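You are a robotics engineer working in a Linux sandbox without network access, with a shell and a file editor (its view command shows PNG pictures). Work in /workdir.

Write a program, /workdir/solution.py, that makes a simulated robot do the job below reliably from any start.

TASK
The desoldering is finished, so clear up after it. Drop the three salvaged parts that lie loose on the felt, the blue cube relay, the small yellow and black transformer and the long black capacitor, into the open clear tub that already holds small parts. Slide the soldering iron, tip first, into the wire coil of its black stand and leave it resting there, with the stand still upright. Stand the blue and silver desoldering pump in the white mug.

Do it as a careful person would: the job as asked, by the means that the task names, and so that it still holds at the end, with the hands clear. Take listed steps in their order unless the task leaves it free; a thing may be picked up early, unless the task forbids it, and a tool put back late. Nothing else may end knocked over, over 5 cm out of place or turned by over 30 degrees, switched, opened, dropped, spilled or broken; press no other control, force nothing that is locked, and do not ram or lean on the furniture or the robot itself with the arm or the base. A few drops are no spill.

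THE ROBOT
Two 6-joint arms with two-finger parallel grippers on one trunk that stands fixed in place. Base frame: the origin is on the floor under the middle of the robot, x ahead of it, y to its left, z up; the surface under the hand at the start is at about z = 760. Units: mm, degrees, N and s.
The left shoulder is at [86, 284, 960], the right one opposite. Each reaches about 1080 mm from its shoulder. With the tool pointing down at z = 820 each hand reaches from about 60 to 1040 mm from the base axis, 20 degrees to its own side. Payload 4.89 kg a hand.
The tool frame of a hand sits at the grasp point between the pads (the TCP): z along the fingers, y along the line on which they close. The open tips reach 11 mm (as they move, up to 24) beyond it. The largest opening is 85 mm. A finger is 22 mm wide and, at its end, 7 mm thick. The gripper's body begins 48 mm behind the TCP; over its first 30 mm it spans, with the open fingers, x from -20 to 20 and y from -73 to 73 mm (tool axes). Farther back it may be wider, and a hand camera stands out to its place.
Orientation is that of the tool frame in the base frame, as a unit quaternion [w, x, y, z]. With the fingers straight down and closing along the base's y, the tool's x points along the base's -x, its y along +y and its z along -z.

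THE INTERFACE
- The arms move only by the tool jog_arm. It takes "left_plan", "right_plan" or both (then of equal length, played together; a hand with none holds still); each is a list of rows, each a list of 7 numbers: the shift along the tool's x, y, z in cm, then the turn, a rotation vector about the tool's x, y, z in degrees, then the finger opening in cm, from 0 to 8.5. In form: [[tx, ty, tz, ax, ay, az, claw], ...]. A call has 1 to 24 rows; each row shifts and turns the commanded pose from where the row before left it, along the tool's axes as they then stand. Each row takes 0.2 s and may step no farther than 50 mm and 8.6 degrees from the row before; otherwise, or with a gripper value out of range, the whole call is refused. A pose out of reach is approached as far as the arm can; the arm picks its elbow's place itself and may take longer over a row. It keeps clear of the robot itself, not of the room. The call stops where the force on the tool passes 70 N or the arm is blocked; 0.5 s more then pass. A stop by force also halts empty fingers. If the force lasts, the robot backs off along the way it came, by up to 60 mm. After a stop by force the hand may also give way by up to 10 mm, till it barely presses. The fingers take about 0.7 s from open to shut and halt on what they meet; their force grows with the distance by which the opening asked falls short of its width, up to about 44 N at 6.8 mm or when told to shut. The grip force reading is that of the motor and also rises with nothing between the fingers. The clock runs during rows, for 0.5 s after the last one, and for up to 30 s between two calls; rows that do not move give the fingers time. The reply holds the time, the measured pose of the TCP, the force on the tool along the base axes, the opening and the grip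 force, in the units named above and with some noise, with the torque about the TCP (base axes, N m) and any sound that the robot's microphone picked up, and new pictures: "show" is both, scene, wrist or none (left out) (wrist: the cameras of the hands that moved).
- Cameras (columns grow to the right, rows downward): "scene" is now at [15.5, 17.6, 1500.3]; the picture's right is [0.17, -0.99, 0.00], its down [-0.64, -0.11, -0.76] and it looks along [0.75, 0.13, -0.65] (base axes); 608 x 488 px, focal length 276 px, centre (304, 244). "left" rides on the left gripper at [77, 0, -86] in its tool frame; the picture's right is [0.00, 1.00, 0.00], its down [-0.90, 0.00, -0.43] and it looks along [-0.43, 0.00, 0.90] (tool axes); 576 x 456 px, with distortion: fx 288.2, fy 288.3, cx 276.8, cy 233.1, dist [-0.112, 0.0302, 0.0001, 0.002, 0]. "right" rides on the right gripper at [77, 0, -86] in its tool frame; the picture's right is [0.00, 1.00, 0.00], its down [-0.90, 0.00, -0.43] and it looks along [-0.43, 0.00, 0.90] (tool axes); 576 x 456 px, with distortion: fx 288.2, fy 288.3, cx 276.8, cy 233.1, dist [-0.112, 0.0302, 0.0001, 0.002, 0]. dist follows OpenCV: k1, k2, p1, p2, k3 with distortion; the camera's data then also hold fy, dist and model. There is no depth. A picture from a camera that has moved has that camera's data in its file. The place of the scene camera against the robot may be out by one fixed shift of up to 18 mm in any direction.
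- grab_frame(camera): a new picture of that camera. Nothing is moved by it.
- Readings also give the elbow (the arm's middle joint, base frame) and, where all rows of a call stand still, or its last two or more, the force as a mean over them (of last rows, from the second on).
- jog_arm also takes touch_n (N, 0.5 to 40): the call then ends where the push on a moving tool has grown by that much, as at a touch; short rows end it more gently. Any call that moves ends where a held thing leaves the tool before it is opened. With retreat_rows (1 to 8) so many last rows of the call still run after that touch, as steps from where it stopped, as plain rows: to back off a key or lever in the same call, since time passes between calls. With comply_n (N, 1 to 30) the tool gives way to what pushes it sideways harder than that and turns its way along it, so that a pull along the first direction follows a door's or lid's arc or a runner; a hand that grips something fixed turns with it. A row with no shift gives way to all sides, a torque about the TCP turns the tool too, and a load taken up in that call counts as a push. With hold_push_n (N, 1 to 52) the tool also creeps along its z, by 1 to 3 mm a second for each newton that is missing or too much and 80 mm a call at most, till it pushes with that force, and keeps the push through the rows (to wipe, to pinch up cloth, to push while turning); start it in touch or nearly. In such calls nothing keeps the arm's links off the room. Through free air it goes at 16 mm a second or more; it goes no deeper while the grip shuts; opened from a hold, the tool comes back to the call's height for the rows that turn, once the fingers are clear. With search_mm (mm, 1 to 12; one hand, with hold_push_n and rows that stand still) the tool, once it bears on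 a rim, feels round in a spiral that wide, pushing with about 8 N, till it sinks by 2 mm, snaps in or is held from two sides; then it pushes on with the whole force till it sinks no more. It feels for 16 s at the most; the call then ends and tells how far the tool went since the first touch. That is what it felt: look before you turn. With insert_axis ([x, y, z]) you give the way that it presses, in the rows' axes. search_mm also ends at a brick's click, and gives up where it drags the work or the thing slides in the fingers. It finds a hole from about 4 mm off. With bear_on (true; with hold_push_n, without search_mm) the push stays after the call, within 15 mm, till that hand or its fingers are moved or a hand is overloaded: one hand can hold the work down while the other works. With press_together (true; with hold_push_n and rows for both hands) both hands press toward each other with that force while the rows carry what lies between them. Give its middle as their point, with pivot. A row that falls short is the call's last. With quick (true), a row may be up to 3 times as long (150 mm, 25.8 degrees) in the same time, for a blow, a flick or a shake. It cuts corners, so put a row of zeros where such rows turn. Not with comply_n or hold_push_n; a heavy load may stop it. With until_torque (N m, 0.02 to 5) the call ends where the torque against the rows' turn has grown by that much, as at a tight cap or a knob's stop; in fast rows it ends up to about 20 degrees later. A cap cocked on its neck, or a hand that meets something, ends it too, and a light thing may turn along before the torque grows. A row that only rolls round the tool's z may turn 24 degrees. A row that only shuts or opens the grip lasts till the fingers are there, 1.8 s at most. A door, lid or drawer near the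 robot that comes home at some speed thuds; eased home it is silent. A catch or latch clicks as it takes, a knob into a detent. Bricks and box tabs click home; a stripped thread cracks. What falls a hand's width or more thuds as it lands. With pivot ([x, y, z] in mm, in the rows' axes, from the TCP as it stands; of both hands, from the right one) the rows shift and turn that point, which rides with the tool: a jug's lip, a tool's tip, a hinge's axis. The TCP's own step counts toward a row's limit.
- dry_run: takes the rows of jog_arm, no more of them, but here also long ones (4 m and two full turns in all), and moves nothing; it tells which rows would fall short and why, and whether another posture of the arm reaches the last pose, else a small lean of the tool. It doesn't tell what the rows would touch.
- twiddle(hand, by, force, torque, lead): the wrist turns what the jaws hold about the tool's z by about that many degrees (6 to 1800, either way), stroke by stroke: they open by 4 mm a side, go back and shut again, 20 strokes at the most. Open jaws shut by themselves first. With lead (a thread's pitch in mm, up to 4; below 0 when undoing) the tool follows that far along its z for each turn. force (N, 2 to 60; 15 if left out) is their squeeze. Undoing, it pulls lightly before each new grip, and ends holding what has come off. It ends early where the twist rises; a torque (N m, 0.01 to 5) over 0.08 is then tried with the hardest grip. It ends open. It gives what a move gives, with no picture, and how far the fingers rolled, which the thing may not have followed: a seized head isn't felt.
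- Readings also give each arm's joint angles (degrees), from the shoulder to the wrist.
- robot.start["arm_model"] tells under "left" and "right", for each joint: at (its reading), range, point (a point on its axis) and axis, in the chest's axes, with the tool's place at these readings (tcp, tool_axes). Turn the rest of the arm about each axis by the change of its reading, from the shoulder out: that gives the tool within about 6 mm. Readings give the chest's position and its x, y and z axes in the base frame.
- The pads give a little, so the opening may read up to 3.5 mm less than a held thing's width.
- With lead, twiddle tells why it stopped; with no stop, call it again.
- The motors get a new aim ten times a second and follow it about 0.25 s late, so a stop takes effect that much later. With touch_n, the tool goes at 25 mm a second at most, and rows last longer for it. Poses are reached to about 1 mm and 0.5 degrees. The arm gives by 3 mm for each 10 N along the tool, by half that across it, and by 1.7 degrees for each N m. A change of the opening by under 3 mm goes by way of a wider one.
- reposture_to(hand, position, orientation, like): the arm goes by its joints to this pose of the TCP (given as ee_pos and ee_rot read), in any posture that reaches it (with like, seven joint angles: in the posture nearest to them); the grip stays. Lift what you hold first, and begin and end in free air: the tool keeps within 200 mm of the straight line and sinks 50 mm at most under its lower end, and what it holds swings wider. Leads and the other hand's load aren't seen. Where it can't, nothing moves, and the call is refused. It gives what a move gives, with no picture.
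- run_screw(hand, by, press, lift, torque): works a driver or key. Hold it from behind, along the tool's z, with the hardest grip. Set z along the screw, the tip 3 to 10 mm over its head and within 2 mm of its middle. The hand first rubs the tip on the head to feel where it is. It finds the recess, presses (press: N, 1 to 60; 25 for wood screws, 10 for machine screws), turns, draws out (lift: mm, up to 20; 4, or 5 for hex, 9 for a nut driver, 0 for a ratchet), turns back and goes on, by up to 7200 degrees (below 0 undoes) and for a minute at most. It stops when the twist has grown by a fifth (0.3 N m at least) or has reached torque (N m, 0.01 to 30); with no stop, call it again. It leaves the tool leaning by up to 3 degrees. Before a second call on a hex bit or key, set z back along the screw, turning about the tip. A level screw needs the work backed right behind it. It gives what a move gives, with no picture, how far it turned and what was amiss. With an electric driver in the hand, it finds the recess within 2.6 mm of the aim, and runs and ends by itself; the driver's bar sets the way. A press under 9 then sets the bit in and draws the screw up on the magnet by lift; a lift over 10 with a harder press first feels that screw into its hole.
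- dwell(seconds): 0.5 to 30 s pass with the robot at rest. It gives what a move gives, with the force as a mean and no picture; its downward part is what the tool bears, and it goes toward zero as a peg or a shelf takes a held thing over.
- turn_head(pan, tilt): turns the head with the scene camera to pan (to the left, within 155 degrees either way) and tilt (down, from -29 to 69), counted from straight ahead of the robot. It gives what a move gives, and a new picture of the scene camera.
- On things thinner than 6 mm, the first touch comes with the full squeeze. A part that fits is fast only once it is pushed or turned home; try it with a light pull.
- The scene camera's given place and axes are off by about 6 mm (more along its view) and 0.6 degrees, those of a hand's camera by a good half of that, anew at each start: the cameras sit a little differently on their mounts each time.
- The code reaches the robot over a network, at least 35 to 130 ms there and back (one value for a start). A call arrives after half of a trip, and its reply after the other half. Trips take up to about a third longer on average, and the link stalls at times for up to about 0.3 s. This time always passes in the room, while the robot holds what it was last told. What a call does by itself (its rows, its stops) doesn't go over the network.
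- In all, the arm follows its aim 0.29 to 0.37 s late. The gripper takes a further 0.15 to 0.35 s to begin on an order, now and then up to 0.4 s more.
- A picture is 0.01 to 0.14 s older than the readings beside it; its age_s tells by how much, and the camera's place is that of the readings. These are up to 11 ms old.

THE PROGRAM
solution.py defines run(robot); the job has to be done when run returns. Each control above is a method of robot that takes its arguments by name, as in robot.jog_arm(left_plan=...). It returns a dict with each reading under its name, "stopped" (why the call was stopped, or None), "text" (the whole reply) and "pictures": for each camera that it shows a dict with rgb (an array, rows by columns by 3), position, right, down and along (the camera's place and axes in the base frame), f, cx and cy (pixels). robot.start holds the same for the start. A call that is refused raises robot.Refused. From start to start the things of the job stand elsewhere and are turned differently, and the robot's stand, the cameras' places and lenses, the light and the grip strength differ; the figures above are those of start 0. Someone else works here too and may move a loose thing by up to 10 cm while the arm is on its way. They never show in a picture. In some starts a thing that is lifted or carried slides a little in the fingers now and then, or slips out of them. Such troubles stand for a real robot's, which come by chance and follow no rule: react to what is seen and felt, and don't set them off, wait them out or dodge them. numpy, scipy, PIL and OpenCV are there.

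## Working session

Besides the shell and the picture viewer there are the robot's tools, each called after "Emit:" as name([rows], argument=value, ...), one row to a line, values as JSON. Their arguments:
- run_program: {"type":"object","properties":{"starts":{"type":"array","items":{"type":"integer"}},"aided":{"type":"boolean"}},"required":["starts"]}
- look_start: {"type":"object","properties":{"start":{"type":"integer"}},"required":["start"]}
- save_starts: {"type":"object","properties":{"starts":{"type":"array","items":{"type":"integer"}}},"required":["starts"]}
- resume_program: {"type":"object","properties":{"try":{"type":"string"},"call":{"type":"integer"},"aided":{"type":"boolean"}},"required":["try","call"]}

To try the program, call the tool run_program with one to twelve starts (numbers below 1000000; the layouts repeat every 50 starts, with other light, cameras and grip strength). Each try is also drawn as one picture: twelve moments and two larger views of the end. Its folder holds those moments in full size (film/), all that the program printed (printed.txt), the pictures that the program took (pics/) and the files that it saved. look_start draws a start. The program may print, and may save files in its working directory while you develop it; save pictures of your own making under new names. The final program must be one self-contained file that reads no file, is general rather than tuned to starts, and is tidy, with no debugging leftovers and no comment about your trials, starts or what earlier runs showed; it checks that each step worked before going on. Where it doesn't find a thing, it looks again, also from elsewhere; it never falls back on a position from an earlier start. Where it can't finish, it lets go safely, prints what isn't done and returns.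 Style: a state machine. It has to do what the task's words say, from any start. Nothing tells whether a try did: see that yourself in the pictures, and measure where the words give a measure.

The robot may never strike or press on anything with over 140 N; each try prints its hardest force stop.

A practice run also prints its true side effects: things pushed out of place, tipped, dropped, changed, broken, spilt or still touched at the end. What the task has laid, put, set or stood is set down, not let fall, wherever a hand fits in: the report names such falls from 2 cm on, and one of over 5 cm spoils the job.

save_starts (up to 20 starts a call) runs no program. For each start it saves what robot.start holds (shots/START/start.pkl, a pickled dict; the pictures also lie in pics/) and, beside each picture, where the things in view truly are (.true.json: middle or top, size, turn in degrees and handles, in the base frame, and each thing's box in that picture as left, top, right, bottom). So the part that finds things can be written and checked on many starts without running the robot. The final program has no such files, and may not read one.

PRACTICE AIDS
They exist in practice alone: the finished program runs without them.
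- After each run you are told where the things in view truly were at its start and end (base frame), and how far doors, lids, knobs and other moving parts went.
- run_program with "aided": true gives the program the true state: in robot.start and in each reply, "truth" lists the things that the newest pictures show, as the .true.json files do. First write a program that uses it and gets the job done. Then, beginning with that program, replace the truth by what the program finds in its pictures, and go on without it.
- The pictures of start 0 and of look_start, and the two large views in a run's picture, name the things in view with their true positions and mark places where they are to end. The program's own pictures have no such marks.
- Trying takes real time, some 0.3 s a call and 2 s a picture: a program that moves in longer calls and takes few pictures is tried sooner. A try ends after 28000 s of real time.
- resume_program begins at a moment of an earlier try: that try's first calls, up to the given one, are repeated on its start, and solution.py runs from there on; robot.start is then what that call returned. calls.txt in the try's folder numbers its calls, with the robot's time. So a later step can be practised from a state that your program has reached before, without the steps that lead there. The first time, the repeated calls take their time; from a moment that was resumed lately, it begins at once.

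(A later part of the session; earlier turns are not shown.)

```bash
cd /workdir && cat src/a_base.py src/b_arm.py src/c_view.py
```

```text
"""Clear up after desoldering: parts into the tub, iron into its stand, pump into the mug.

The hand cameras survey the bench and are calibrated on the felt's pattern. Each thing is found
by laying a model of its shape and colours over the pictures, and is looked at again just
before it is touched. A model of the arms keeps every move clear of what was seen. Units: mm,
degrees and N.
"""
import collections
import copy
import itertools

import cv2
import numpy as np
from scipy import ndimage
from scipy.optimize import least_squares
from scipy.spatial.transform import Rotation

TABLE = 760.0
HIGH = 1185.0
HANDS = ('left', 'right')
OTHER = dict(left='right', right='left')
SIDE = dict(left=1, right=-1)
UP = np.array([0.0, 0.0, 1.0])
NOTHING = np.zeros((0, 4))


class Trouble(Exception):
    """A step did not work out."""


# ---------------------------------------------------------------- geometry

def unit(v):
    v = np.asarray(v, float)
    return v / np.maximum(np.linalg.norm(v, axis=-1, keepdims=True), 1e-9)


def dot(a, b):
    return (a * b).sum(-1)


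def heading(degrees):
    return np.array([np.cos(np.radians(degrees)), np.sin(np.radians(degrees)), 0.0])


def pose(position=(0, 0, 0), rotation=np.eye(3)):
    T = np.eye(4)
    T[:3, :3], T[:3, 3] = rotation, position
    return T


def shift(x=0.0, y=0.0, z=0.0):
    return pose((x, y, z))


def turn(x=0.0, y=0.0, z=0.0):
    """The pose that only turns, by this rotation vector."""
    return pose(rotation=Rotation.from_rotvec([x, y, z], degrees=True).as_matrix())


def apply(T, points):
    return np.asarray(points, float) @ T[:3, :3].T + T[:3, 3]


def inverse(T):
    return pose(-T[:3, :3].T @ T[:3, 3], T[:3, :3].T)


def yaw_of(T):
    return float(np.degrees(np.arctan2(T[1, 0], T[0, 0])))


def gap(A, B):
    """Distance and angle between two poses."""
    cosine = (np.trace(A[:3, :3].T @ B[:3, :3]) - 1) / 2
    return np.linalg.norm(A[:3, 3] - B[:3, 3]), np.degrees(np.arccos(np.clip(cosine, -1, 1)))


def between(A, B, step=10.0, angle=3.0):
    """Poses on the straight way from A to B, with both ends."""
    distance, degrees = gap(A, B)
    t = np.linspace(0, 1, int(max(distance / step, degrees / angle)) + 2)[:, None]
    spin = Rotation.from_matrix(A[:3, :3].T @ B[:3, :3]).as_rotvec()
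    T = np.tile(np.eye(4), (len(t), 1, 1))
    T[:, :3, :3] = A[:3, :3] @ Rotation.from_rotvec(spin * t).as_matrix()
    T[:, :3, 3] = A[:3, 3] + t * (B[:3, 3] - A[:3, 3])
    return T


def downward(yaw, pitch=0.0, roll=0.0):
    """Fingers down with the camera towards `yaw`; pitch swings them towards the camera's side."""
    return turn(z=yaw) @ turn(x=180) @ turn(y=pitch) @ turn(x=roll)


def ring(radius, z=0.0, count=24):
    a = np.linspace(0, 2 * np.pi, count, endpoint=False)
    return np.column_stack([radius * np.cos(a), radius * np.sin(a), np.full(count, float(z))])


def box(*ranges):
    return np.array(list(itertools.product(*ranges)), float)


def beads(a, b, radius, count):
    """Balls (x, y, z, radius) strung from a to b."""
    return np.column_stack([np.linspace(a, b, count), np.broadcast_to(radius, count)])


def moved(T, balls):
    return np.column_stack([apply(T, balls[:, :3]), balls[:, 3]])


def lowest(balls):
    return np.min(balls[:, 2] - balls[:, 3])


def nearness(balls, others):
    """For each of the balls, the free space to the nearest of the others."""
    a, b = balls[..., :3], others[:, :3]
    square = dot(a, a)[..., None] + dot(b, b) - 2 * a @ b.T
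    return (np.sqrt(np.maximum(square, 0)) - others[:, 3]).min(-1) - balls[..., 3]


def floor_grid(x0, x1, y0, y1, z, step):
    X, Y = np.meshgrid(np.arange(x0, x1, step), np.arange(y0, y1, step), indexing='ij')
    return np.stack([X, Y, np.full(X.shape, z)], -1).astype(np.float32)


# ---------------------------------------------------------------- the arms and their room

def finger_reach(opening):
    """How far the fingertips stand beyond the TCP."""
    return np.sqrt(57.5 ** 2 - (opening / 2 - 5.7) ** 2) - 33.0


def finger_balls(opening):
    y, z = opening / 2 + 4, finger_reach(opening)
    return np.array([(x, s * y, z - back, 4.5) for s in (1, -1) for x in (-7, 7) for back in (4, 16)])


def finger_solids(opening):
    """The fingers and their links, as convex solids in the tool frame."""
    y, z = opening / 2, finger_reach(opening)
    finger = [box((-12, 12), (y, y + 8), (z, z - 38)),
              np.vstack([box((-12, 12), (y + 2, y + 13), [z - 35]), box((-18, 18), (y + 2, y + 31), [z - 49]),
                         box((-18, 18), (6, 70), [-70])])]
    return [points * (1, s, 1) for s in (1, -1) for points in finger]


def hand_balls(opening):
    """The gripper behind its pads, its plug and its camera, as balls in the tool frame."""
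    y, z = opening / 2, finger_reach(opening)
    half = [(6, y + 7, z - 31, 7), (-6, y + 7, z - 31, 7), (0, y + 17, z - 47, 15), (8, y / 2 + 8, -48, 12),
            (-8, y / 2 + 8, -48, 12), (7, y / 2 + 32, -48, 14), (-7, y / 2 + 32, -48, 14), (0, 50, -68, 19),
            (0, 22, -84, 28)]
    middle = [(0, 0, -108, 40), (0, 0, -138, 42), (-36, 0, -97, 23), (-36, 0, -121, 23),
              (78, 0, -95, 25), (52, 0, -112, 24)]
    return np.array(half + [(a, -b, c, r) for a, b, c, r in half] + middle, float)


def hanging(ends):
    """Balls for the room that cords may take as they arch from these ends down to the bench."""
    return np.array([(x, y, z, 75 + (top - z) / 4) for x, y, top in ends[:, :3]
                     for z in np.arange(top - 45, TABLE + 40, -45)]).reshape(-1, 4)


class Arm:
    """Kinematics of one arm; the right one is the mirror image of the left."""
    FOOT = np.array([60.0, 420.0, 960.0])
    UPPER, FORE, INSET, WRIST, TOOL = 425.0, 392.0, 134.0, 100.0, 242.0
    LOW = np.array([-110, -70, 14, -55, 22, -168])
    HIGH = np.array([110, 100, 150, 255, 158, 168])

    def __init__(self, hand):
        self.mirror = np.array([1.0, 1.0 if hand == 'left' else -1.0, 1.0])

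    @staticmethod
    def plane(azimuth):
        c, s = np.cos(azimuth), np.sin(azimuth)
        return np.stack([c, s, 0 * c], -1), np.stack([-s, c, 0 * c], -1)

    def joints(self, T):
        """Joint angles for tool poses; NaN where a pose is out of reach."""
        x, z = T[..., :3, 0] * self.mirror, T[..., :3, 2] * self.mirror
        wrist = T[..., :3, 3] * self.mirror - self.TOOL * z - self.FOOT
        with np.errstate(invalid='ignore'):
            azimuth = (np.arctan2(wrist[..., 1], wrist[..., 0])
                       + np.arcsin(self.INSET / np.hypot(wrist[..., 0], wrist[..., 1])))
            ahead, out = self.plane(azimuth)
            link = unit(np.cross(z, out))
            end = wrist - self.WRIST * link
            u, v = dot(end, ahead), end[..., 2]
            elbow = np.arccos((u * u + v * v - self.UPPER ** 2 - self.FORE ** 2) / (2 * self.UPPER * self.FORE))
            shoulder = np.arctan2(u, v) - np.arctan2(self.FORE * np.sin(elbow),
                                                     self.UPPER + self.FORE * np.cos(elbow))
            bend = shoulder + elbow - np.arctan2(dot(link, ahead), link[..., 2]) + np.pi / 2
            q = np.degrees(np.stack([-azimuth, shoulder, elbow, bend, np.arccos(np.clip(-dot(z, out), -1, 1)),
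                                     np.arctan2(dot(np.cross(link, x), z), -dot(link, x))], -1))
            q[..., 3] = (q[..., 3] + 76) % 360 - 76
        return q

    def slack(self, q):
        """Degrees left to the nearest joint limit."""
        return np.nan_to_num(np.minimum(q - self.LOW, self.HIGH - q).min(-1), nan=-99.0)

    def forward(self, q):
        """Tool poses and the balls of the arm's links for rows of joint angles."""
        q = np.radians(q)
        ahead, out = self.plane(-q[:, 0])

        def along(angle):
            return np.sin(angle)[:, None] * ahead + np.cos(angle)[:, None] * UP

        elbow = self.FOOT + self.UPPER * along(q[:, 1])
        end = elbow + self.FORE * along(q[:, 1] + q[:, 2])
        link = along(q[:, 1] + q[:, 2] - q[:, 3] + np.pi / 2)
        wrist = end - self.INSET * out + self.WRIST * link
        z = -np.cos(q[:, 4:5]) * out + np.sin(q[:, 4:5]) * np.cross(out, link)
        x = -np.cos(q[:, 5:]) * link + np.sin(q[:, 5:]) * np.cross(z, link)
        T = np.tile(np.eye(4), (len(q), 1, 1))
        T[:, :3, 0], T[:, :3, 2] = x * self.mirror, z * self.mirror
        T[:, :3, 1] = np.cross(T[:, :3, 2], T[:, :3, 0])
        T[:, :3, 3] = (wrist + self.TOOL * z) * self.mirror
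        bones = [(self.FOOT - 138 * out, elbow - 138 * out, 58, 7), (elbow - 170 * out, elbow + 20 * out, 62, 3),
                 (elbow - 7 * out, end - 7 * out, 45, 10), (end + 28 * out, end - 130 * out, 45, 5),
                 (wrist - 130 * link, wrist + 5 * link, 45, 4), (wrist - 30 * z, wrist + 80 * z, 44, 4)]
        centres = np.concatenate([np.linspace(a, b, n, axis=1) for a, b, _, n in bones], 1) * self.mirror
        radii = np.concatenate([np.full(n, r) for _, _, r, n in bones])
        return T, np.dstack([centres, np.broadcast_to(radii, centres.shape[:2])])


class Room:
    """What the arms must keep clear of: a height map of the bench, and balls for known things."""
    X0, X1, Y0, Y1, CELL, TALLEST = 200.0, 1240.0, -900.0, 900.0, 8.0, 392.0

    def __init__(self):
        self.field = None
        self.things, self.cords = {}, {}

    def carve(self, views):
        """Wherever a camera sees felt, the way to it is free; all else on the bench may be solid."""
        self.cells = floor_grid(self.X0, self.X1, self.Y0, self.Y1, TABLE, self.CELL)
        self.height = np.full(self.cells.shape[:2], self.TALLEST)
        bare = [view.grade('bare') for view in views]
        for level in np.arange(232.0, -1, -self.CELL):
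            for view, image in zip(views, bare):
                self.height[view.sample(image, self.cells + level * UP) > 0.9] = level
        felt = (from_above(views, ['bare'], self.cells)[0] > 0.8).sum((1, 2))
        bench = np.flatnonzero(felt > 0.35 * felt.max())
        self.height[:bench[0] + 2] = self.height[bench[-1] - 1:] = 0
        unknown = self.height == self.TALLEST
        self.height[unknown] = 64
        tall = ndimage.binary_opening(unknown, np.ones((5, 5)))
        self.height[ndimage.binary_dilation(tall, np.ones((5, 5)))] = self.TALLEST
        self.measure(self.things.values())

    def put(self, thing, T):
        """Let balls stand for a thing at T."""
        self.things[thing], self.cords[thing] = moved(T, thing.balls), hanging(moved(T, thing.cord_ends))
        self.measure([self.things[thing]])

    def take(self, thing):
        self.things[thing] = self.cords[thing] = NOTHING

    def measure(self, things):
        """The distance from each place to the height map, once the blur of these things is taken out of it."""
        for x, y, z, radius in itertools.chain(*things):
            near = np.hypot(self.cells[..., 0] - x, self.cells[..., 1] - y) < radius + 12 + (z - TABLE) / 4
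            self.height[near & (self.height < self.TALLEST)] = 0
        levels = np.arange(0.0, self.TALLEST + 200, self.CELL)
        square = np.full((*self.height.shape, len(levels)), 1e6, np.float32)
        for top in np.unique(self.height[self.height >= 24]):
            beside = np.float32(ndimage.distance_transform_edt(self.height < top) * self.CELL)
            above = np.float32(np.maximum(levels - top + self.CELL, 0))
            np.minimum(square, beside[..., None] ** 2 + above ** 2, out=square)
        self.field = np.sqrt(square) - self.CELL / 2

    def clearance(self, balls, others, ignore=None):
        """The free space around each of these balls, with further balls in the room and one thing left out."""
        centres = balls[..., :3]
        if self.field is None:
            room = centres[..., 2] - TABLE - self.TALLEST
            room[centres[..., 0] < self.X0] = 200.0
        else:
            index = (centres - (self.X0, self.Y0, TABLE)) / self.CELL
            room = ndimage.map_coordinates(self.field, np.moveaxis(index, -1, 0), order=1, mode='nearest')
        things = [b for thing, b in self.things.items() if thing is not ignore]
        return np.minimum(room - balls[..., 3], nearness(balls, np.vstack([*things, *self.cords.values(), others])))

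# ---------------------------------------------------------------- pictures

FELT = np.array([150.0, 69.0, 67.0], np.float32)
LIGHT_RANGE = 3.6


def ramp(x, low, high):
    """0 at `low`, 1 at `high`, straight between them."""
    return np.clip((x - low) / (high - low), 0, 1).astype(np.float32)


def given_place(picture):
    u, _, v = np.linalg.svd(np.column_stack([picture['right'], picture['down'], picture['along']]))
    return pose(picture['position'], u @ v)


class View:
    """A picture of a hand camera, with its lens, its place and what colour each pixel has."""

    def __init__(self, picture, hand, tool, opening, mount):
        self.rgb, self.hand, self.tool = picture['rgb'], hand, tool
        self.focal = np.float32([picture['f'], picture.get('fy', picture['f'])])
        self.centre = np.float32([picture['cx'], picture['cy']])
        self.lens = np.float32(picture.get('dist', np.zeros(5)))
        self.correct(mount)
        self.seen = self.outside(tool, finger_solids(opening))
        self.seen[int(0.89 * len(self.seen)):] = 0
        self.classify()

    def correct(self, mount):
        """Take the camera to sit at this pose in the tool's frame."""
        self.place = self.tool @ mount
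        self.eye = self.place[:3, 3]

    def distort(self, x, y):
        k1, k2, p1, p2, k3 = self.lens
        r = x * x + y * y
        gain = 1 + r * (k1 + r * (k2 + r * k3))
        return x * gain + 2 * p1 * x * y + p2 * (r + 2 * x * x), y * gain + p1 * (r + 2 * y * y) + 2 * p2 * x * y

    def project(self, points):
        q = (points - self.eye.astype(np.float32)) @ self.place[:3, :3].astype(np.float32)
        depth = np.maximum(q[..., 2], 1e-3)
        x, y = self.distort(np.clip(q[..., 0] / depth, -2, 2), np.clip(q[..., 1] / depth, -2, 2))
        return np.stack([x, y], -1) * self.focal + self.centre

    def on_plane(self, pixels, z):
        """Where these pixels' rays meet the height z."""
        goal = (np.asarray(pixels, float) - self.centre) / self.focal
        x, y = goal[..., 0], goal[..., 1]
        for _ in range(8):
            a, b = self.distort(x, y)
            x, y = x + goal[..., 0] - a, y + goal[..., 1] - b
        ray = np.stack([x, y, np.ones_like(x)], -1) @ self.place[:3, :3].T
        return self.eye + ray * ((z - self.eye[2]) / ray[..., 2])[..., None]

    def sample(self, image, points):
        """The image's values where a grid of points shows in it; 0 outside."""
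        return cv2.remap(image, self.project(points).astype(np.float32), None, cv2.INTER_LINEAR)

    def outside(self, T, solids):
        """1 for the pixels that these convex solids at T leave free."""
        mask = np.ones(self.rgb.shape[:2], np.float32)
        for points in solids:
            cv2.fillConvexPoly(mask, cv2.convexHull(self.project(apply(T, points)).round().astype(np.int32)), 0)
        return cv2.erode(mask, np.ones((7, 7), np.uint8))

    def without(self, T, solids):
        """The same view, with what these solids cover left out."""
        view = copy.copy(self)
        view.seen = self.seen * self.outside(T, solids)
        return view

    def classify(self):
        """Grade each pixel for each colour, with the felt as the reference for light and cast."""
        rgb = cv2.GaussianBlur(self.rgb.astype(np.float32), (0, 0), 0.6) + 1
        red = (rgb[..., 0] > 1.7 * rgb[..., 1:].max(-1)) & (rgb[..., 0] > 50)
        if red.sum() > 2000:
            rgb *= FELT / np.median(rgb[red], 0)
        r, g, b = np.moveaxis(rgb, -1, 0)
        redness = (r - (g + b) / 2) / (r + (g + b) / 2 + 6)
        amber = (g - b) / (g + 20)
        blue = ramp((b - np.maximum(r, g)) / (b + 20), 0.1, 0.3)
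        yellow = ramp(amber, 0.12, 0.3) * ramp(g / r, 0.55, 0.7) * ramp(g / r, 1.2, 1.05)
        green = ramp((g - r) / (g + 20), 0.1, 0.22)
        plain = (1 - ramp(redness, 0.1, 0.24)) * (1 - blue) * (1 - yellow) * (1 - green)
        felt = ramp(redness, 0.08, 0.18) * ramp(amber, 0.3, 0.15) * ramp(amber, -0.3, -0.15)
        black, peak = plain * ramp(g, 115, 85), rgb.max(-1)
        bare = ((felt > 0.5) & (r - np.maximum(g, b) > 16)).astype(np.uint8)
        bare = cv2.morphologyEx(bare, cv2.MORPH_CLOSE, np.ones((2, 2), np.uint8))
        _, parts, stats, _ = cv2.connectedComponentsWithStats(cv2.erode(bare, np.ones((3, 3), np.uint8)))
        grades = dict(felt=felt, blue=blue, yellow=yellow, grey=plain, white=plain * ramp(g, 85, 125), black=black,
                      coal=np.maximum(plain * ramp(g, 150, 120), ramp(peak, 80, 60)), amber=np.maximum(yellow, black),
                      ink=np.maximum(plain, ramp(peak, 58, 42)), dull=np.maximum(felt, 0.85 * plain),
                      any=1 - felt, light=np.log(b / 10 + 1) / LIGHT_RANGE,
                      bare=((parts > 0) & (stats[parts, cv2.CC_STAT_AREA] > 400)) * self.seen)
        self.grades = {name: cv2.convertScaleAbs(grade, alpha=255) for name, grade in grades.items()}

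    def grade(self, name):
        """From 0 to 1 for each pixel: how much it has a colour, how light it is, or whether it is open felt."""
        return self.grades[name] / np.float32(255)


def felt_matches(views, step=1.25, half=16, reach=12):
    """Rows (view, pixel, other view, pixel) of spots of felt that show in two views."""
    grid = floor_grid(380, 1020, -520, 520, TABLE, step)
    layers = []
    for view in views:
        shade = view.sample(np.log(view.rgb[..., :2].sum(-1, dtype=np.float32) + 20), grid)
        felt = cv2.morphologyEx(view.grade('bare'), cv2.MORPH_CLOSE, np.ones((7, 7)))
        mask = (view.sample(felt, grid) > 0.99).astype(np.float32)
        fine, coarse = (cv2.GaussianBlur(shade * mask, (0, 0), s) / (cv2.GaussianBlur(mask, (0, 0), s) + 1e-4)
                        for s in (1.2, 5.0))
        layers.append(((fine - coarse) * mask, cv2.blur(mask, (2 * half + 1,) * 2) > 0.98))
    wide, rows = half + reach, []
    lattice = np.zeros(grid.shape[:2], bool)
    lattice[wide:-wide:20, wide:-wide:20] = True
    for (i, (a, a_whole)), (j, (b, b_whole)) in itertools.combinations(enumerate(layers), 2):
        spots = np.argwhere(lattice & a_whole & b_whole)
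        for r, c in spots[::len(spots) // 90 + 1]:
            match = cv2.matchTemplate(b[r - wide:r + wide + 1, c - wide:c + wide + 1],
                                      a[r - half:r + half + 1, c - half:c + half + 1], cv2.TM_CCOEFF_NORMED)
            _, best, _, (x, y) = cv2.minMaxLoc(match)
            if best > 0.55 and 0 < min(x, y) and max(x, y) < 2 * reach:
                vertex = [(p - n) / (2 * (p - 2 * m + n) - 1e-9) for p, m, n in
                          (match[y - 1:y + 2, x], match[y, x - 1:x + 2])]
                offset = step * np.array([y - reach + vertex[0], x - reach + vertex[1], 0])
                rows.append((i, *views[i].project(grid[r, c]), j, *views[j].project(grid[r, c] + offset)))
    return np.array(rows).reshape(-1, 6)


def calibrate(views, mounts):
    """Better mounts for the cameras: those with which all views agree on the felt's pattern."""
    rows = felt_matches(views)
    spread = np.array([3, 3, 4, 0.4, 0.4, 0.4] * 2 + [0.5])

    def corrected(x):
        return {hand: mounts[hand] @ shift(*c[:3]) @ turn(*c[3:]) for hand, c in zip(HANDS, (x[:6], x[6:12]))}

    def misfit(x):
        ends, trial = np.zeros((2, len(rows), 3)), corrected(x)
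        for k, view in enumerate(views):
            view.correct(trial[view.hand])
            for side in (0, 1):
                mine = rows[:, 3 * side] == k
                ends[side, mine] = view.on_plane(rows[mine, 3 * side + 1:3 * side + 3], TABLE + x[12])
        error = (ends[0] - ends[1])[:, :2]
        return np.r_[(error / (1 + dot(error, error) / 4)[:, None] ** 0.4).ravel(), x / spread]

    x = least_squares(misfit, np.zeros(13), x_scale=spread, max_nfev=15).x
    misfit(x)
    return corrected(x)
```

```bash
cd /workdir && cat src/d_things.py
```

```text
# ---------------------------------------------------------------- finding things

def climb(score, steps, rounds=5):
    """The offsets from zero that maximise a score, by ever finer trial steps along each axis."""
    x = np.zeros(len(steps))
    best = score(x)
    for fineness in 0.5 ** np.arange(rounds):
        for _ in range(10):
            start = x
            for move in np.diag(steps) * fineness:
                for trial in (x + move, x - move):
                    if (value := score(trial)) > best:
                        x, best = trial, value
                        break
            if x is start:
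                break
            if (value := score(2 * x - start)) > best:
                x, best = 2 * x - start, value
    return x


def from_above(views, names, grid):
    """One map of the bench for each of these grades, and where it is known."""
    total, weight = 0, 1e-9
    for view in views:
        image = np.dstack([view.grade(name) for name in names])
        pixels = view.project(grid).astype(np.float32)
        sharpness = (300.0 / np.linalg.norm(grid - np.float32(view.eye), axis=-1)) ** 2
        share = cv2.remap(view.seen, pixels, None, cv2.INTER_LINEAR) * sharpness
        total = total + np.atleast_3d(cv2.remap(image, pixels, None, cv2.INTER_LINEAR)) * share[..., None]
        weight = weight + share
    return total / weight[..., None], weight > 0.01


def around(point, reach):
    return point[0] - reach, point[0] + reach, point[1] - reach, point[1] + reach


def rod(*profile):
    """Pieces of a round thing along x, from rows (from, to, radius there, radius here, colour)."""
    return [(np.vstack([ring(r0, a, 16), ring(r1, b, 16)])[:, [2, 0, 1]], colour) for a, b, r0, r1, colour in profile]


class Shape:
    """What is known of a thing's looks, and of the room it takes."""
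    cord_ends = NOTHING

    def showing(self, views, T, count=3):
        """The views that show a thing at T best."""
        def worth(view):
            points = apply(T, self.corners)
            share = view.sample(view.seen, points[None]).mean()
            return share ** 3 / np.linalg.norm(points.mean(0) - view.eye) if share > self.enough else 0
        return sorted((v for v in views if worth(v)), key=worth, reverse=True)[:count]


class Solid(Shape):
    """A thing's shape as convex pieces of known colour, to be laid over the pictures."""
    enough = 0.35

    def __init__(self, name, pieces, balls, rest, level, anchor, symmetry=360, plan=None, least=0.3, ground='felt'):
        self.name, self.pieces, self.least, self.ground = name, pieces, least, ground
        self.balls = self.footing = np.array(balls, float)
        self.rest, self.level, self.anchor, self.symmetry = rest, level, anchor, symmetry
        self.solids = [points for points, _ in pieces]
        self.corners = np.vstack(self.solids)
        self.middle = (self.corners.min(0) + self.corners.max(0)) / 2
        self.length = np.ptp(self.corners, axis=0).max()
        self.probes = self.footprint(pieces[:plan])

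    def footprint(self, pieces):
        """For each colour, points that have it when the thing lies on the felt and is seen from above."""
        labels = np.zeros((600, 600), np.uint8)
        names = [self.ground] + sorted({colour for _, colour in pieces})
        for points, colour in pieces:
            cv2.fillConvexPoly(labels, cv2.convexHull((points[:, :2] + 300).round().astype(np.int32)),
                               names.index(colour))
        away = ndimage.distance_transform_edt(labels == 0)
        areas = [(away > 5) & (away < 9)] + [labels == k for k in range(1, len(names))]
        spots = [np.argwhere(area)[:, ::-1] - 300.0 for area in areas]
        spots[0] = spots[0][np.argsort(np.arctan2(*spots[0].T))]
        return {name: s[np.linspace(0, len(s) - 1, 48).astype(int)] for name, s in zip(names, spots)}

    def loneliness(self, sectors):
        """How free the thing lies, from the felt's share around it; small things must lie free all round."""
        return sectors.mean(-1) * (0.25 + 0.75 * sectors.min(-1) if self.length < 50 else 1)

    def candidates(self, views, area):
        """The likeliest poses on the felt inside an area (x0, x1, y0, y1), best first."""
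        step, names = 2.0, list(self.probes)
        pad = self.length + 12
        grid = floor_grid(area[0] - pad, area[1] + pad, area[2] - pad, area[3] + pad, TABLE + self.level, step)
        maps, known = from_above(views, names, grid)
        maps[~known] = 0.45
        colour, point = self.anchor
        stride, edge = (1 if self.length < 50 else 2), int(pad / step)
        seeds = np.zeros(known.shape, bool)
        seeds[edge:-edge:stride, edge:-edge:stride] = True
        seeds = np.argwhere(seeds & known & (maps[..., names.index(colour)] > 0.3))
        found = []
        for yaw in np.arange(0, self.symmetry, min(15.0, 900 / self.length)):
            spin, score = turn(z=yaw)[:2, :2], 1.0
            for k, name in enumerate(names):
                offsets = np.round((self.probes[name] - point) @ spin.T / step).astype(int)
                grades = maps[seeds[:, :1] + offsets[:, 0], seeds[:, 1:] + offsets[:, 1], k]
                score = score * (0.05 + (grades.mean(1) if k else self.loneliness(grades.reshape(-1, 16, 3).mean(2))))
            found += [(score[i], yaw, *grid[tuple(seeds[i])][:2]) for i in np.argsort(-score)[:150]]
        chosen = []
        for score, yaw, x, y in sorted(found, reverse=True):
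            T = shift(x, y, TABLE + self.rest) @ turn(z=yaw) @ shift(-point[0], -point[1])
            if len(chosen) == 4 or score < 0.4 * max(found)[0]:
                break
            if all(self.apart(T, other) for other in chosen):
                chosen.append(T)
        return chosen

    def apart(self, A, B):
        distance = np.linalg.norm(apply(A, self.middle) - apply(B, self.middle))
        return distance > max(20, self.length / 3) or (self.symmetry == 360 and gap(A, B)[1] > 45)

    def overlay(self, view, T):
        """A function that paints the pieces at a pose near T, and the colour grades under that canvas."""
        pixels = view.project(apply(T, self.corners))
        size = np.array(view.seen.shape[::-1])
        low = np.clip(pixels.min(0) - 30, 0, size - 2).astype(int)
        high = np.clip(pixels.max(0) + 30, low + 2, size).astype(int)
        zoom = int(np.clip(np.sqrt(150000 / np.prod(high - low)), 1, 4))

        def cut(image):
            return cv2.resize(image[low[1]:high[1], low[0]:high[0]], None, fx=zoom, fy=zoom)

        names = sorted({colour for _, colour in self.pieces})
        splits = np.cumsum([len(p) for p in self.solids])[:-1]
        centres = np.array([p.mean(0) for p in self.solids])
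        seen = cut(view.seen)

        def paint(T):
            canvas = np.zeros(seen.shape, np.uint8)
            corners = ((view.project(apply(T, self.corners)) - low + 0.5) * zoom - 0.5) * 16
            corners = np.split(corners.round().astype(np.int32), splits)
            for k in np.argsort(-np.linalg.norm(apply(T, centres) - view.eye, axis=1)):
                cv2.fillConvexPoly(canvas, cv2.convexHull(corners[k]), 1 + names.index(self.pieces[k][1]), shift=4)
            return canvas

        return paint, seen, [cut(view.grade(n)) for n in [self.ground] + names], zoom

    def fit(self, views, T, place=None, steps=None, stiffness=0.0):
        """The pose near T that covers the thing best; `place` turns offsets into poses."""
        if place is None:
            def place(x):
                return shift(x[0], x[1]) @ T @ shift(*self.middle) @ turn(z=x[2]) @ shift(*-self.middle)
            steps = (2, 2, 300 / self.length)
        layers = []
        for view in views:
            paint, seen, grades, zoom = self.overlay(view, T)
            layers.append((paint, [(2 * grade - 1) * seen / zoom ** 2 for grade in grades[1:]]))

        def score(x):
            total, U = -np.sum(stiffness * x * x), place(x)
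            for paint, gains in layers:
                canvas = paint(U)
                for k, gain in enumerate(gains):
                    mask = cv2.compare(canvas, k + 1, cv2.CMP_EQ)
                    total += cv2.mean(gain, mask)[0] * cv2.countNonZero(mask)
            return total

        return place(climb(score, steps))

    def quality(self, views, T, alone=True):
        """From 0 to 1: how well the worst of the colours agrees, and whether felt lies around."""
        hits, areas, around = 0, 0, []
        for view in views:
            paint, seen, grades, zoom = self.overlay(view, T)
            canvas = paint(T)
            masks = [canvas == k for k in range(1, len(grades))]
            hits = hits + np.array([(grade * seen)[mask].sum() for grade, mask in zip(grades[1:], masks)]) / zoom ** 2
            areas = areas + np.array([seen[mask].sum() for mask in masks]) / zoom ** 2
            away = cv2.distanceTransform((canvas == 0).astype(np.uint8), cv2.DIST_L2, 3) / zoom
            halo = (away > 2) & (away < 6)
            if halo.any():
                spots = np.argwhere(halo)
                sector = (np.arctan2(*(spots - spots.mean(0)).T) * 8 / np.pi % 16).astype(int) % 16
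                felt, known = (np.bincount(sector, w[halo], 16) for w in (grades[0] * seen, seen))
                around.append(self.loneliness((felt + 1) / (known + 1)))
        return float(np.min(hits / (areas + 5)) * (np.mean(around or 0) if alone else 1))

    def find(self, views, area, allowed=lambda T: True):
        """The best (quality, pose) in the area."""
        results = [(0.0, None)]
        for T in filter(allowed, self.candidates(views, area)):
            best = self.showing(views, T)
            if best:
                T = self.fit(best, T)
                results.append((self.quality(best, T), T))
        return max(results, key=lambda r: r[0])

    def track(self, views, T):
        """The best (quality, pose) close to T."""
        views = self.showing(views, T)
        if not views:
            return 0.0, None
        T = self.fit(views, T)
        return self.quality(views, T, alone=self.length > 50), T


class Tool(Solid):
    """A long round thing, which is also to be found while it is off the felt."""

    def __init__(self, name, profile, balls, rest, level, anchor):
        super().__init__(name, rod(*profile), balls, rest, level, anchor)
        self.outline = np.array([(s, np.interp(s, (a, b), (r0, r1))) for a, b, r0, r1, _ in profile
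                                 for s in np.arange(a + 1, b - 1, 2.5) if r0 > 3]).T
        self.bands = np.array([(a[1], a[3], b[2]) for a, b in zip(profile, profile[1:]) if a[4] != b[4]])

    def fit_free(self, views, T):
        """The pose near T whose colours agree best, shifted and turned in any way."""
        def place(x):
            return T @ shift(*self.middle) @ shift(*x[:3]) @ turn(0, *x[3:]) @ shift(*-self.middle)
        return self.fit(views, T, place, (2, 1, 1, 1.5, 1), stiffness=1.0)

    def sharpness(self, view, poses, reach):
        """For each pose, how much the picture changes within `reach` of the outline and the colour bands."""
        shade = np.log(cv2.GaussianBlur(view.rgb.astype(np.float32), (0, 0), 0.7) + 20)
        origin, axis = poses[:, None, :3, 3], poses[:, None, :3, 0]
        side = unit(np.cross(axis, origin - view.eye))
        facing = np.cross(axis, side)

        def change(*rows):
            points = [origin + s[:, None] * axis + (r * np.sin(a))[:, None] * side + (r * np.cos(a))[:, None] * facing
                      for s, r, a in rows]
            step = np.linalg.norm(view.sample(shade, points[0]) - view.sample(shade, points[1]), axis=-1)
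            return np.tanh(2 * step) * view.sample(view.seen, points[0])

        s, r = self.outline
        edges = [change((s, r - reach, a), (s, r + reach, a)) for a in (np.pi / 2, -np.pi / 2)]
        s, before, after = np.repeat(self.bands, 9, axis=0).T
        a = np.tile(np.linspace(-0.9, 0.9, 9), len(self.bands))
        return np.sqrt(edges[0] * edges[1]).sum(1) + change((s - 2, before, a), (s + 2, after, a)).sum(1)

    def in_fingers(self, views, tool, hold, offsets):
        """The hold that agrees best with the edges. Between flat pads the thing can only slide and swivel."""
        pads = shift(z=15)
        swivel = np.degrees(np.arctan2(-hold[2, 0], hold[0, 0]))
        hold = shift(hold[0, 3], 0, hold[2, 3]) @ turn(y=swivel) @ turn(x=0 if hold[1, 1] > 0 else 180)
        x = np.zeros(4)
        for ys, counts, fineness in ((offsets, (6, 6, 14), 1.0), ([0], (3, 3, 3), 0.3)):
            xs, zs, angles = (np.arange(-n, n + 1) * step * fineness for n, step in zip(counts, (2, 2, 1.2)))
            trials = x + box(xs, ys, zs, angles)
            holds = np.tile(pads, (len(trials), 1, 1))
            holds[:, :3, :3] = Rotation.from_rotvec(trials[:, 3:] * (0, 1, 0), degrees=True).as_matrix()
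            holds[:, :3, 3] += trials[:, :3]
            holds = holds @ inverse(pads) @ hold
            score = sum(self.sharpness(view, tool @ holds, 0.6 + 0.7 * fineness) for view in views)
            best = np.argmax(score - 0.7 * np.linalg.norm(trials[:, [0, 2, 3]], axis=1))
            x = trials[best]
        return holds[best]


class Vessel(Shape):
    """An open round vessel, known by its light rim and by the colour inside it."""
    enough = 0.55

    def __init__(self, name, radius, height, lip, inside, least, balls):
        self.name, self.radius, self.height = name, radius, height
        self.lip, self.inside, self.least = lip, inside, least
        self.balls, self.middle = np.array(balls, float), np.array([0, 0, height / 2])
        self.corners, self.footing = ring(radius, height), np.array([[0, 0, 0, radius - 2]])
        self.solids = [np.vstack([ring(radius + lip), ring(radius + lip, height)])]

    def find(self, views, area, allowed=lambda T: True):
        """The best (quality, pose) in the area."""
        step = 1.0 if area[1] - area[0] < 300 else 2.0
        edge = int(self.radius / step) + 8
        pad = edge * step
        grid = floor_grid(area[0] - pad, area[1] + pad, area[2] - pad, area[3] + pad, TABLE + self.height, step)
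        angles = np.linspace(0, 2 * np.pi, 48, endpoint=False)
        total, count = 0, 0
        for view in views:
            pixels = view.project(grid).astype(np.float32)
            light, seen, inside = (cv2.remap(image, pixels, None, cv2.INTER_LINEAR) for image in
                                   (LIGHT_RANGE * view.grade('light'), view.seen, view.grade(self.inside)))
            for angle in angles:
                def at(image, radius):
                    r, c = (edge + int(round(radius * f(angle) / step)) for f in (np.cos, np.sin))
                    return image[r:len(image) - 2 * edge + r, c:image.shape[1] - 2 * edge + c]
                sides = np.maximum(at(light, self.radius - self.lip) + 0.05 * (self.inside == 'felt'),
                                   at(light, self.radius + self.lip) + 0.1) - 0.1
                visible = at(seen, self.radius + self.lip) * at(seen, self.radius - self.lip)
                ridge = ramp(at(light, self.radius) - sides, 0.05, 0.4)
                total = total + visible * ridge * (0.3 + 0.7 * at(inside, self.radius - self.lip - 2))
                count = count + visible
        score = cv2.GaussianBlur(total / (count + 12), (0, 0), 0.7)
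        r, c = np.unravel_index(np.argmax(score), score.shape)
        T = shift(*grid[r + edge, c + edge, :2], TABLE)
        return (float(score[r, c]), T) if allowed(T) and self.showing(views, T) else (0.0, None)

    def track(self, views, T):
        """The best (quality, pose) close to T."""
        return self.find(views, around(T[:3, 3], 12))


def wall(radii, heights, size, count):
    """Balls that stand for the wall of a round vessel."""
    return np.vstack([np.column_stack([ring(r, z, count), np.full(count, size)]) for r, z in zip(radii, heights)])


RELAY = Solid('relay', [(box((-7.8, 7.8), (-7.6, 7.6), (0, 15)), 'blue')], [(0, 0, 7, 10)],
              rest=0, level=11, anchor=('blue', (0, 0)), symmetry=90, least=0.38, ground='dull')
TRANSFORMER = Solid('transformer', [(box((-8, 8), (-3.5, 3.5), (1, 14)), 'amber'),
                                    (box((-6, 6), (3.5, 6.5), (3, 12)), 'yellow'),
                                    (box((-6, 6), (-6.5, -3.5), (3, 12)), 'yellow')], [(0, 0, 7, 10)],
                    rest=0, level=10, anchor=('amber', (0, 0)), symmetry=180)
CAPACITOR = Solid('capacitor', rod((-16.5, 16.5, 6.3, 6.3, 'ink')), beads((-11, 0, 0), (11, 0, 0), 7, 3),
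                  rest=6.3, level=7, anchor=('ink', (0, 0)), symmetry=180, least=0.52)
IRON = Tool('iron', [(0, 12, 0.7, 2, 'grey'), (12, 59, 3.8, 3.7, 'grey'), (59, 68, 7, 7, 'grey'),
                     (68, 86, 9, 10, 'black'), (86, 90, 11.3, 11.3, 'white'), (90, 104, 11, 9.2, 'black'),
                     (104, 142.5, 9.2, 9.5, 'black'), (142.5, 185, 9.6, 9.6, 'white'),
                     (185, 206.5, 9.6, 7.7, 'white'), (206.5, 244, 6.3, 4, 'black')],
            np.vstack([beads((4, 0, 0), (56, 0, 0), 5, 6), beads((72, 0, 0), (236, 0, 0), 11, 12)]),
            rest=11.3, level=13, anchor=('white', (172, 0)))
IRON.cord_ends = np.array([[284.0, 0, 0, 3]])
PUMP = Tool('pump', [(0, 10, 1.7, 2.7, 'grey'), (10, 87, 9.8, 10, 'grey'), (87, 132, 10.5, 10.5, 'blue'),
                     (132, 156, 10.5, 10.5, 'any'), (156, 207, 10.5, 10.5, 'blue')],
            np.vstack([[(4, 0, 0, 4)], beads((20, 0, 0), (198, 0, 0), 11, 14)]),
            rest=10.5, level=12, anchor=('blue', (118, 0)))
# The coil's frame in the stand's: the origin in the mouth, x out of it along the coil.
COIL = shift(-12.5, 54.4, 107.5) @ turn(z=90) @ turn(y=-52)
STAND = Solid('stand', [(box((0, 67.5), (-39, 39), (0, 14)), 'coal'),
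                        (np.vstack([box((-67.5, 4), (-39, 39), [0]), box([2], (-38.3, 38.3), [35]),
                                    box([-66.5], (-38.3, 38.3), [18])]), 'coal')]
              + [(apply(COIL, p), colour) for p, colour in rod((-16, 0, 15.5, 17.5, 'black'))],
              [(x, y, 8, 26) for x in (-46, 0, 46) for y in (-18, 18)]
              + list(moved(COIL, beads((-75, 0, 0), (-8, 0, 0), np.linspace(10, 19, 5), 5))),
              rest=0, level=18, anchor=('coal', (0, 0)), plan=2, least=0.45)
TUB = Vessel('tub', 50.3, 56, 4.0, 'felt', 0.12,
             np.vstack([wall((50, 48, 46), (52, 36, 20), 4, 36), [(0, 0, -26, 40)]]))
MUG = Vessel('mug', 37.0, 95, 4.5, 'grey', 0.2,
             np.vstack([wall((36,) * 4, (90, 68, 46, 24), 6, 20), wall((62, 62), (66, 40), 16, 16)]))
PARTS = (RELAY, TRANSFORMER, CAPACITOR)
THINGS = (STAND, TUB, MUG, IRON, PUMP, *PARTS)
BENCH = (380, 1020, -480, 520)
```

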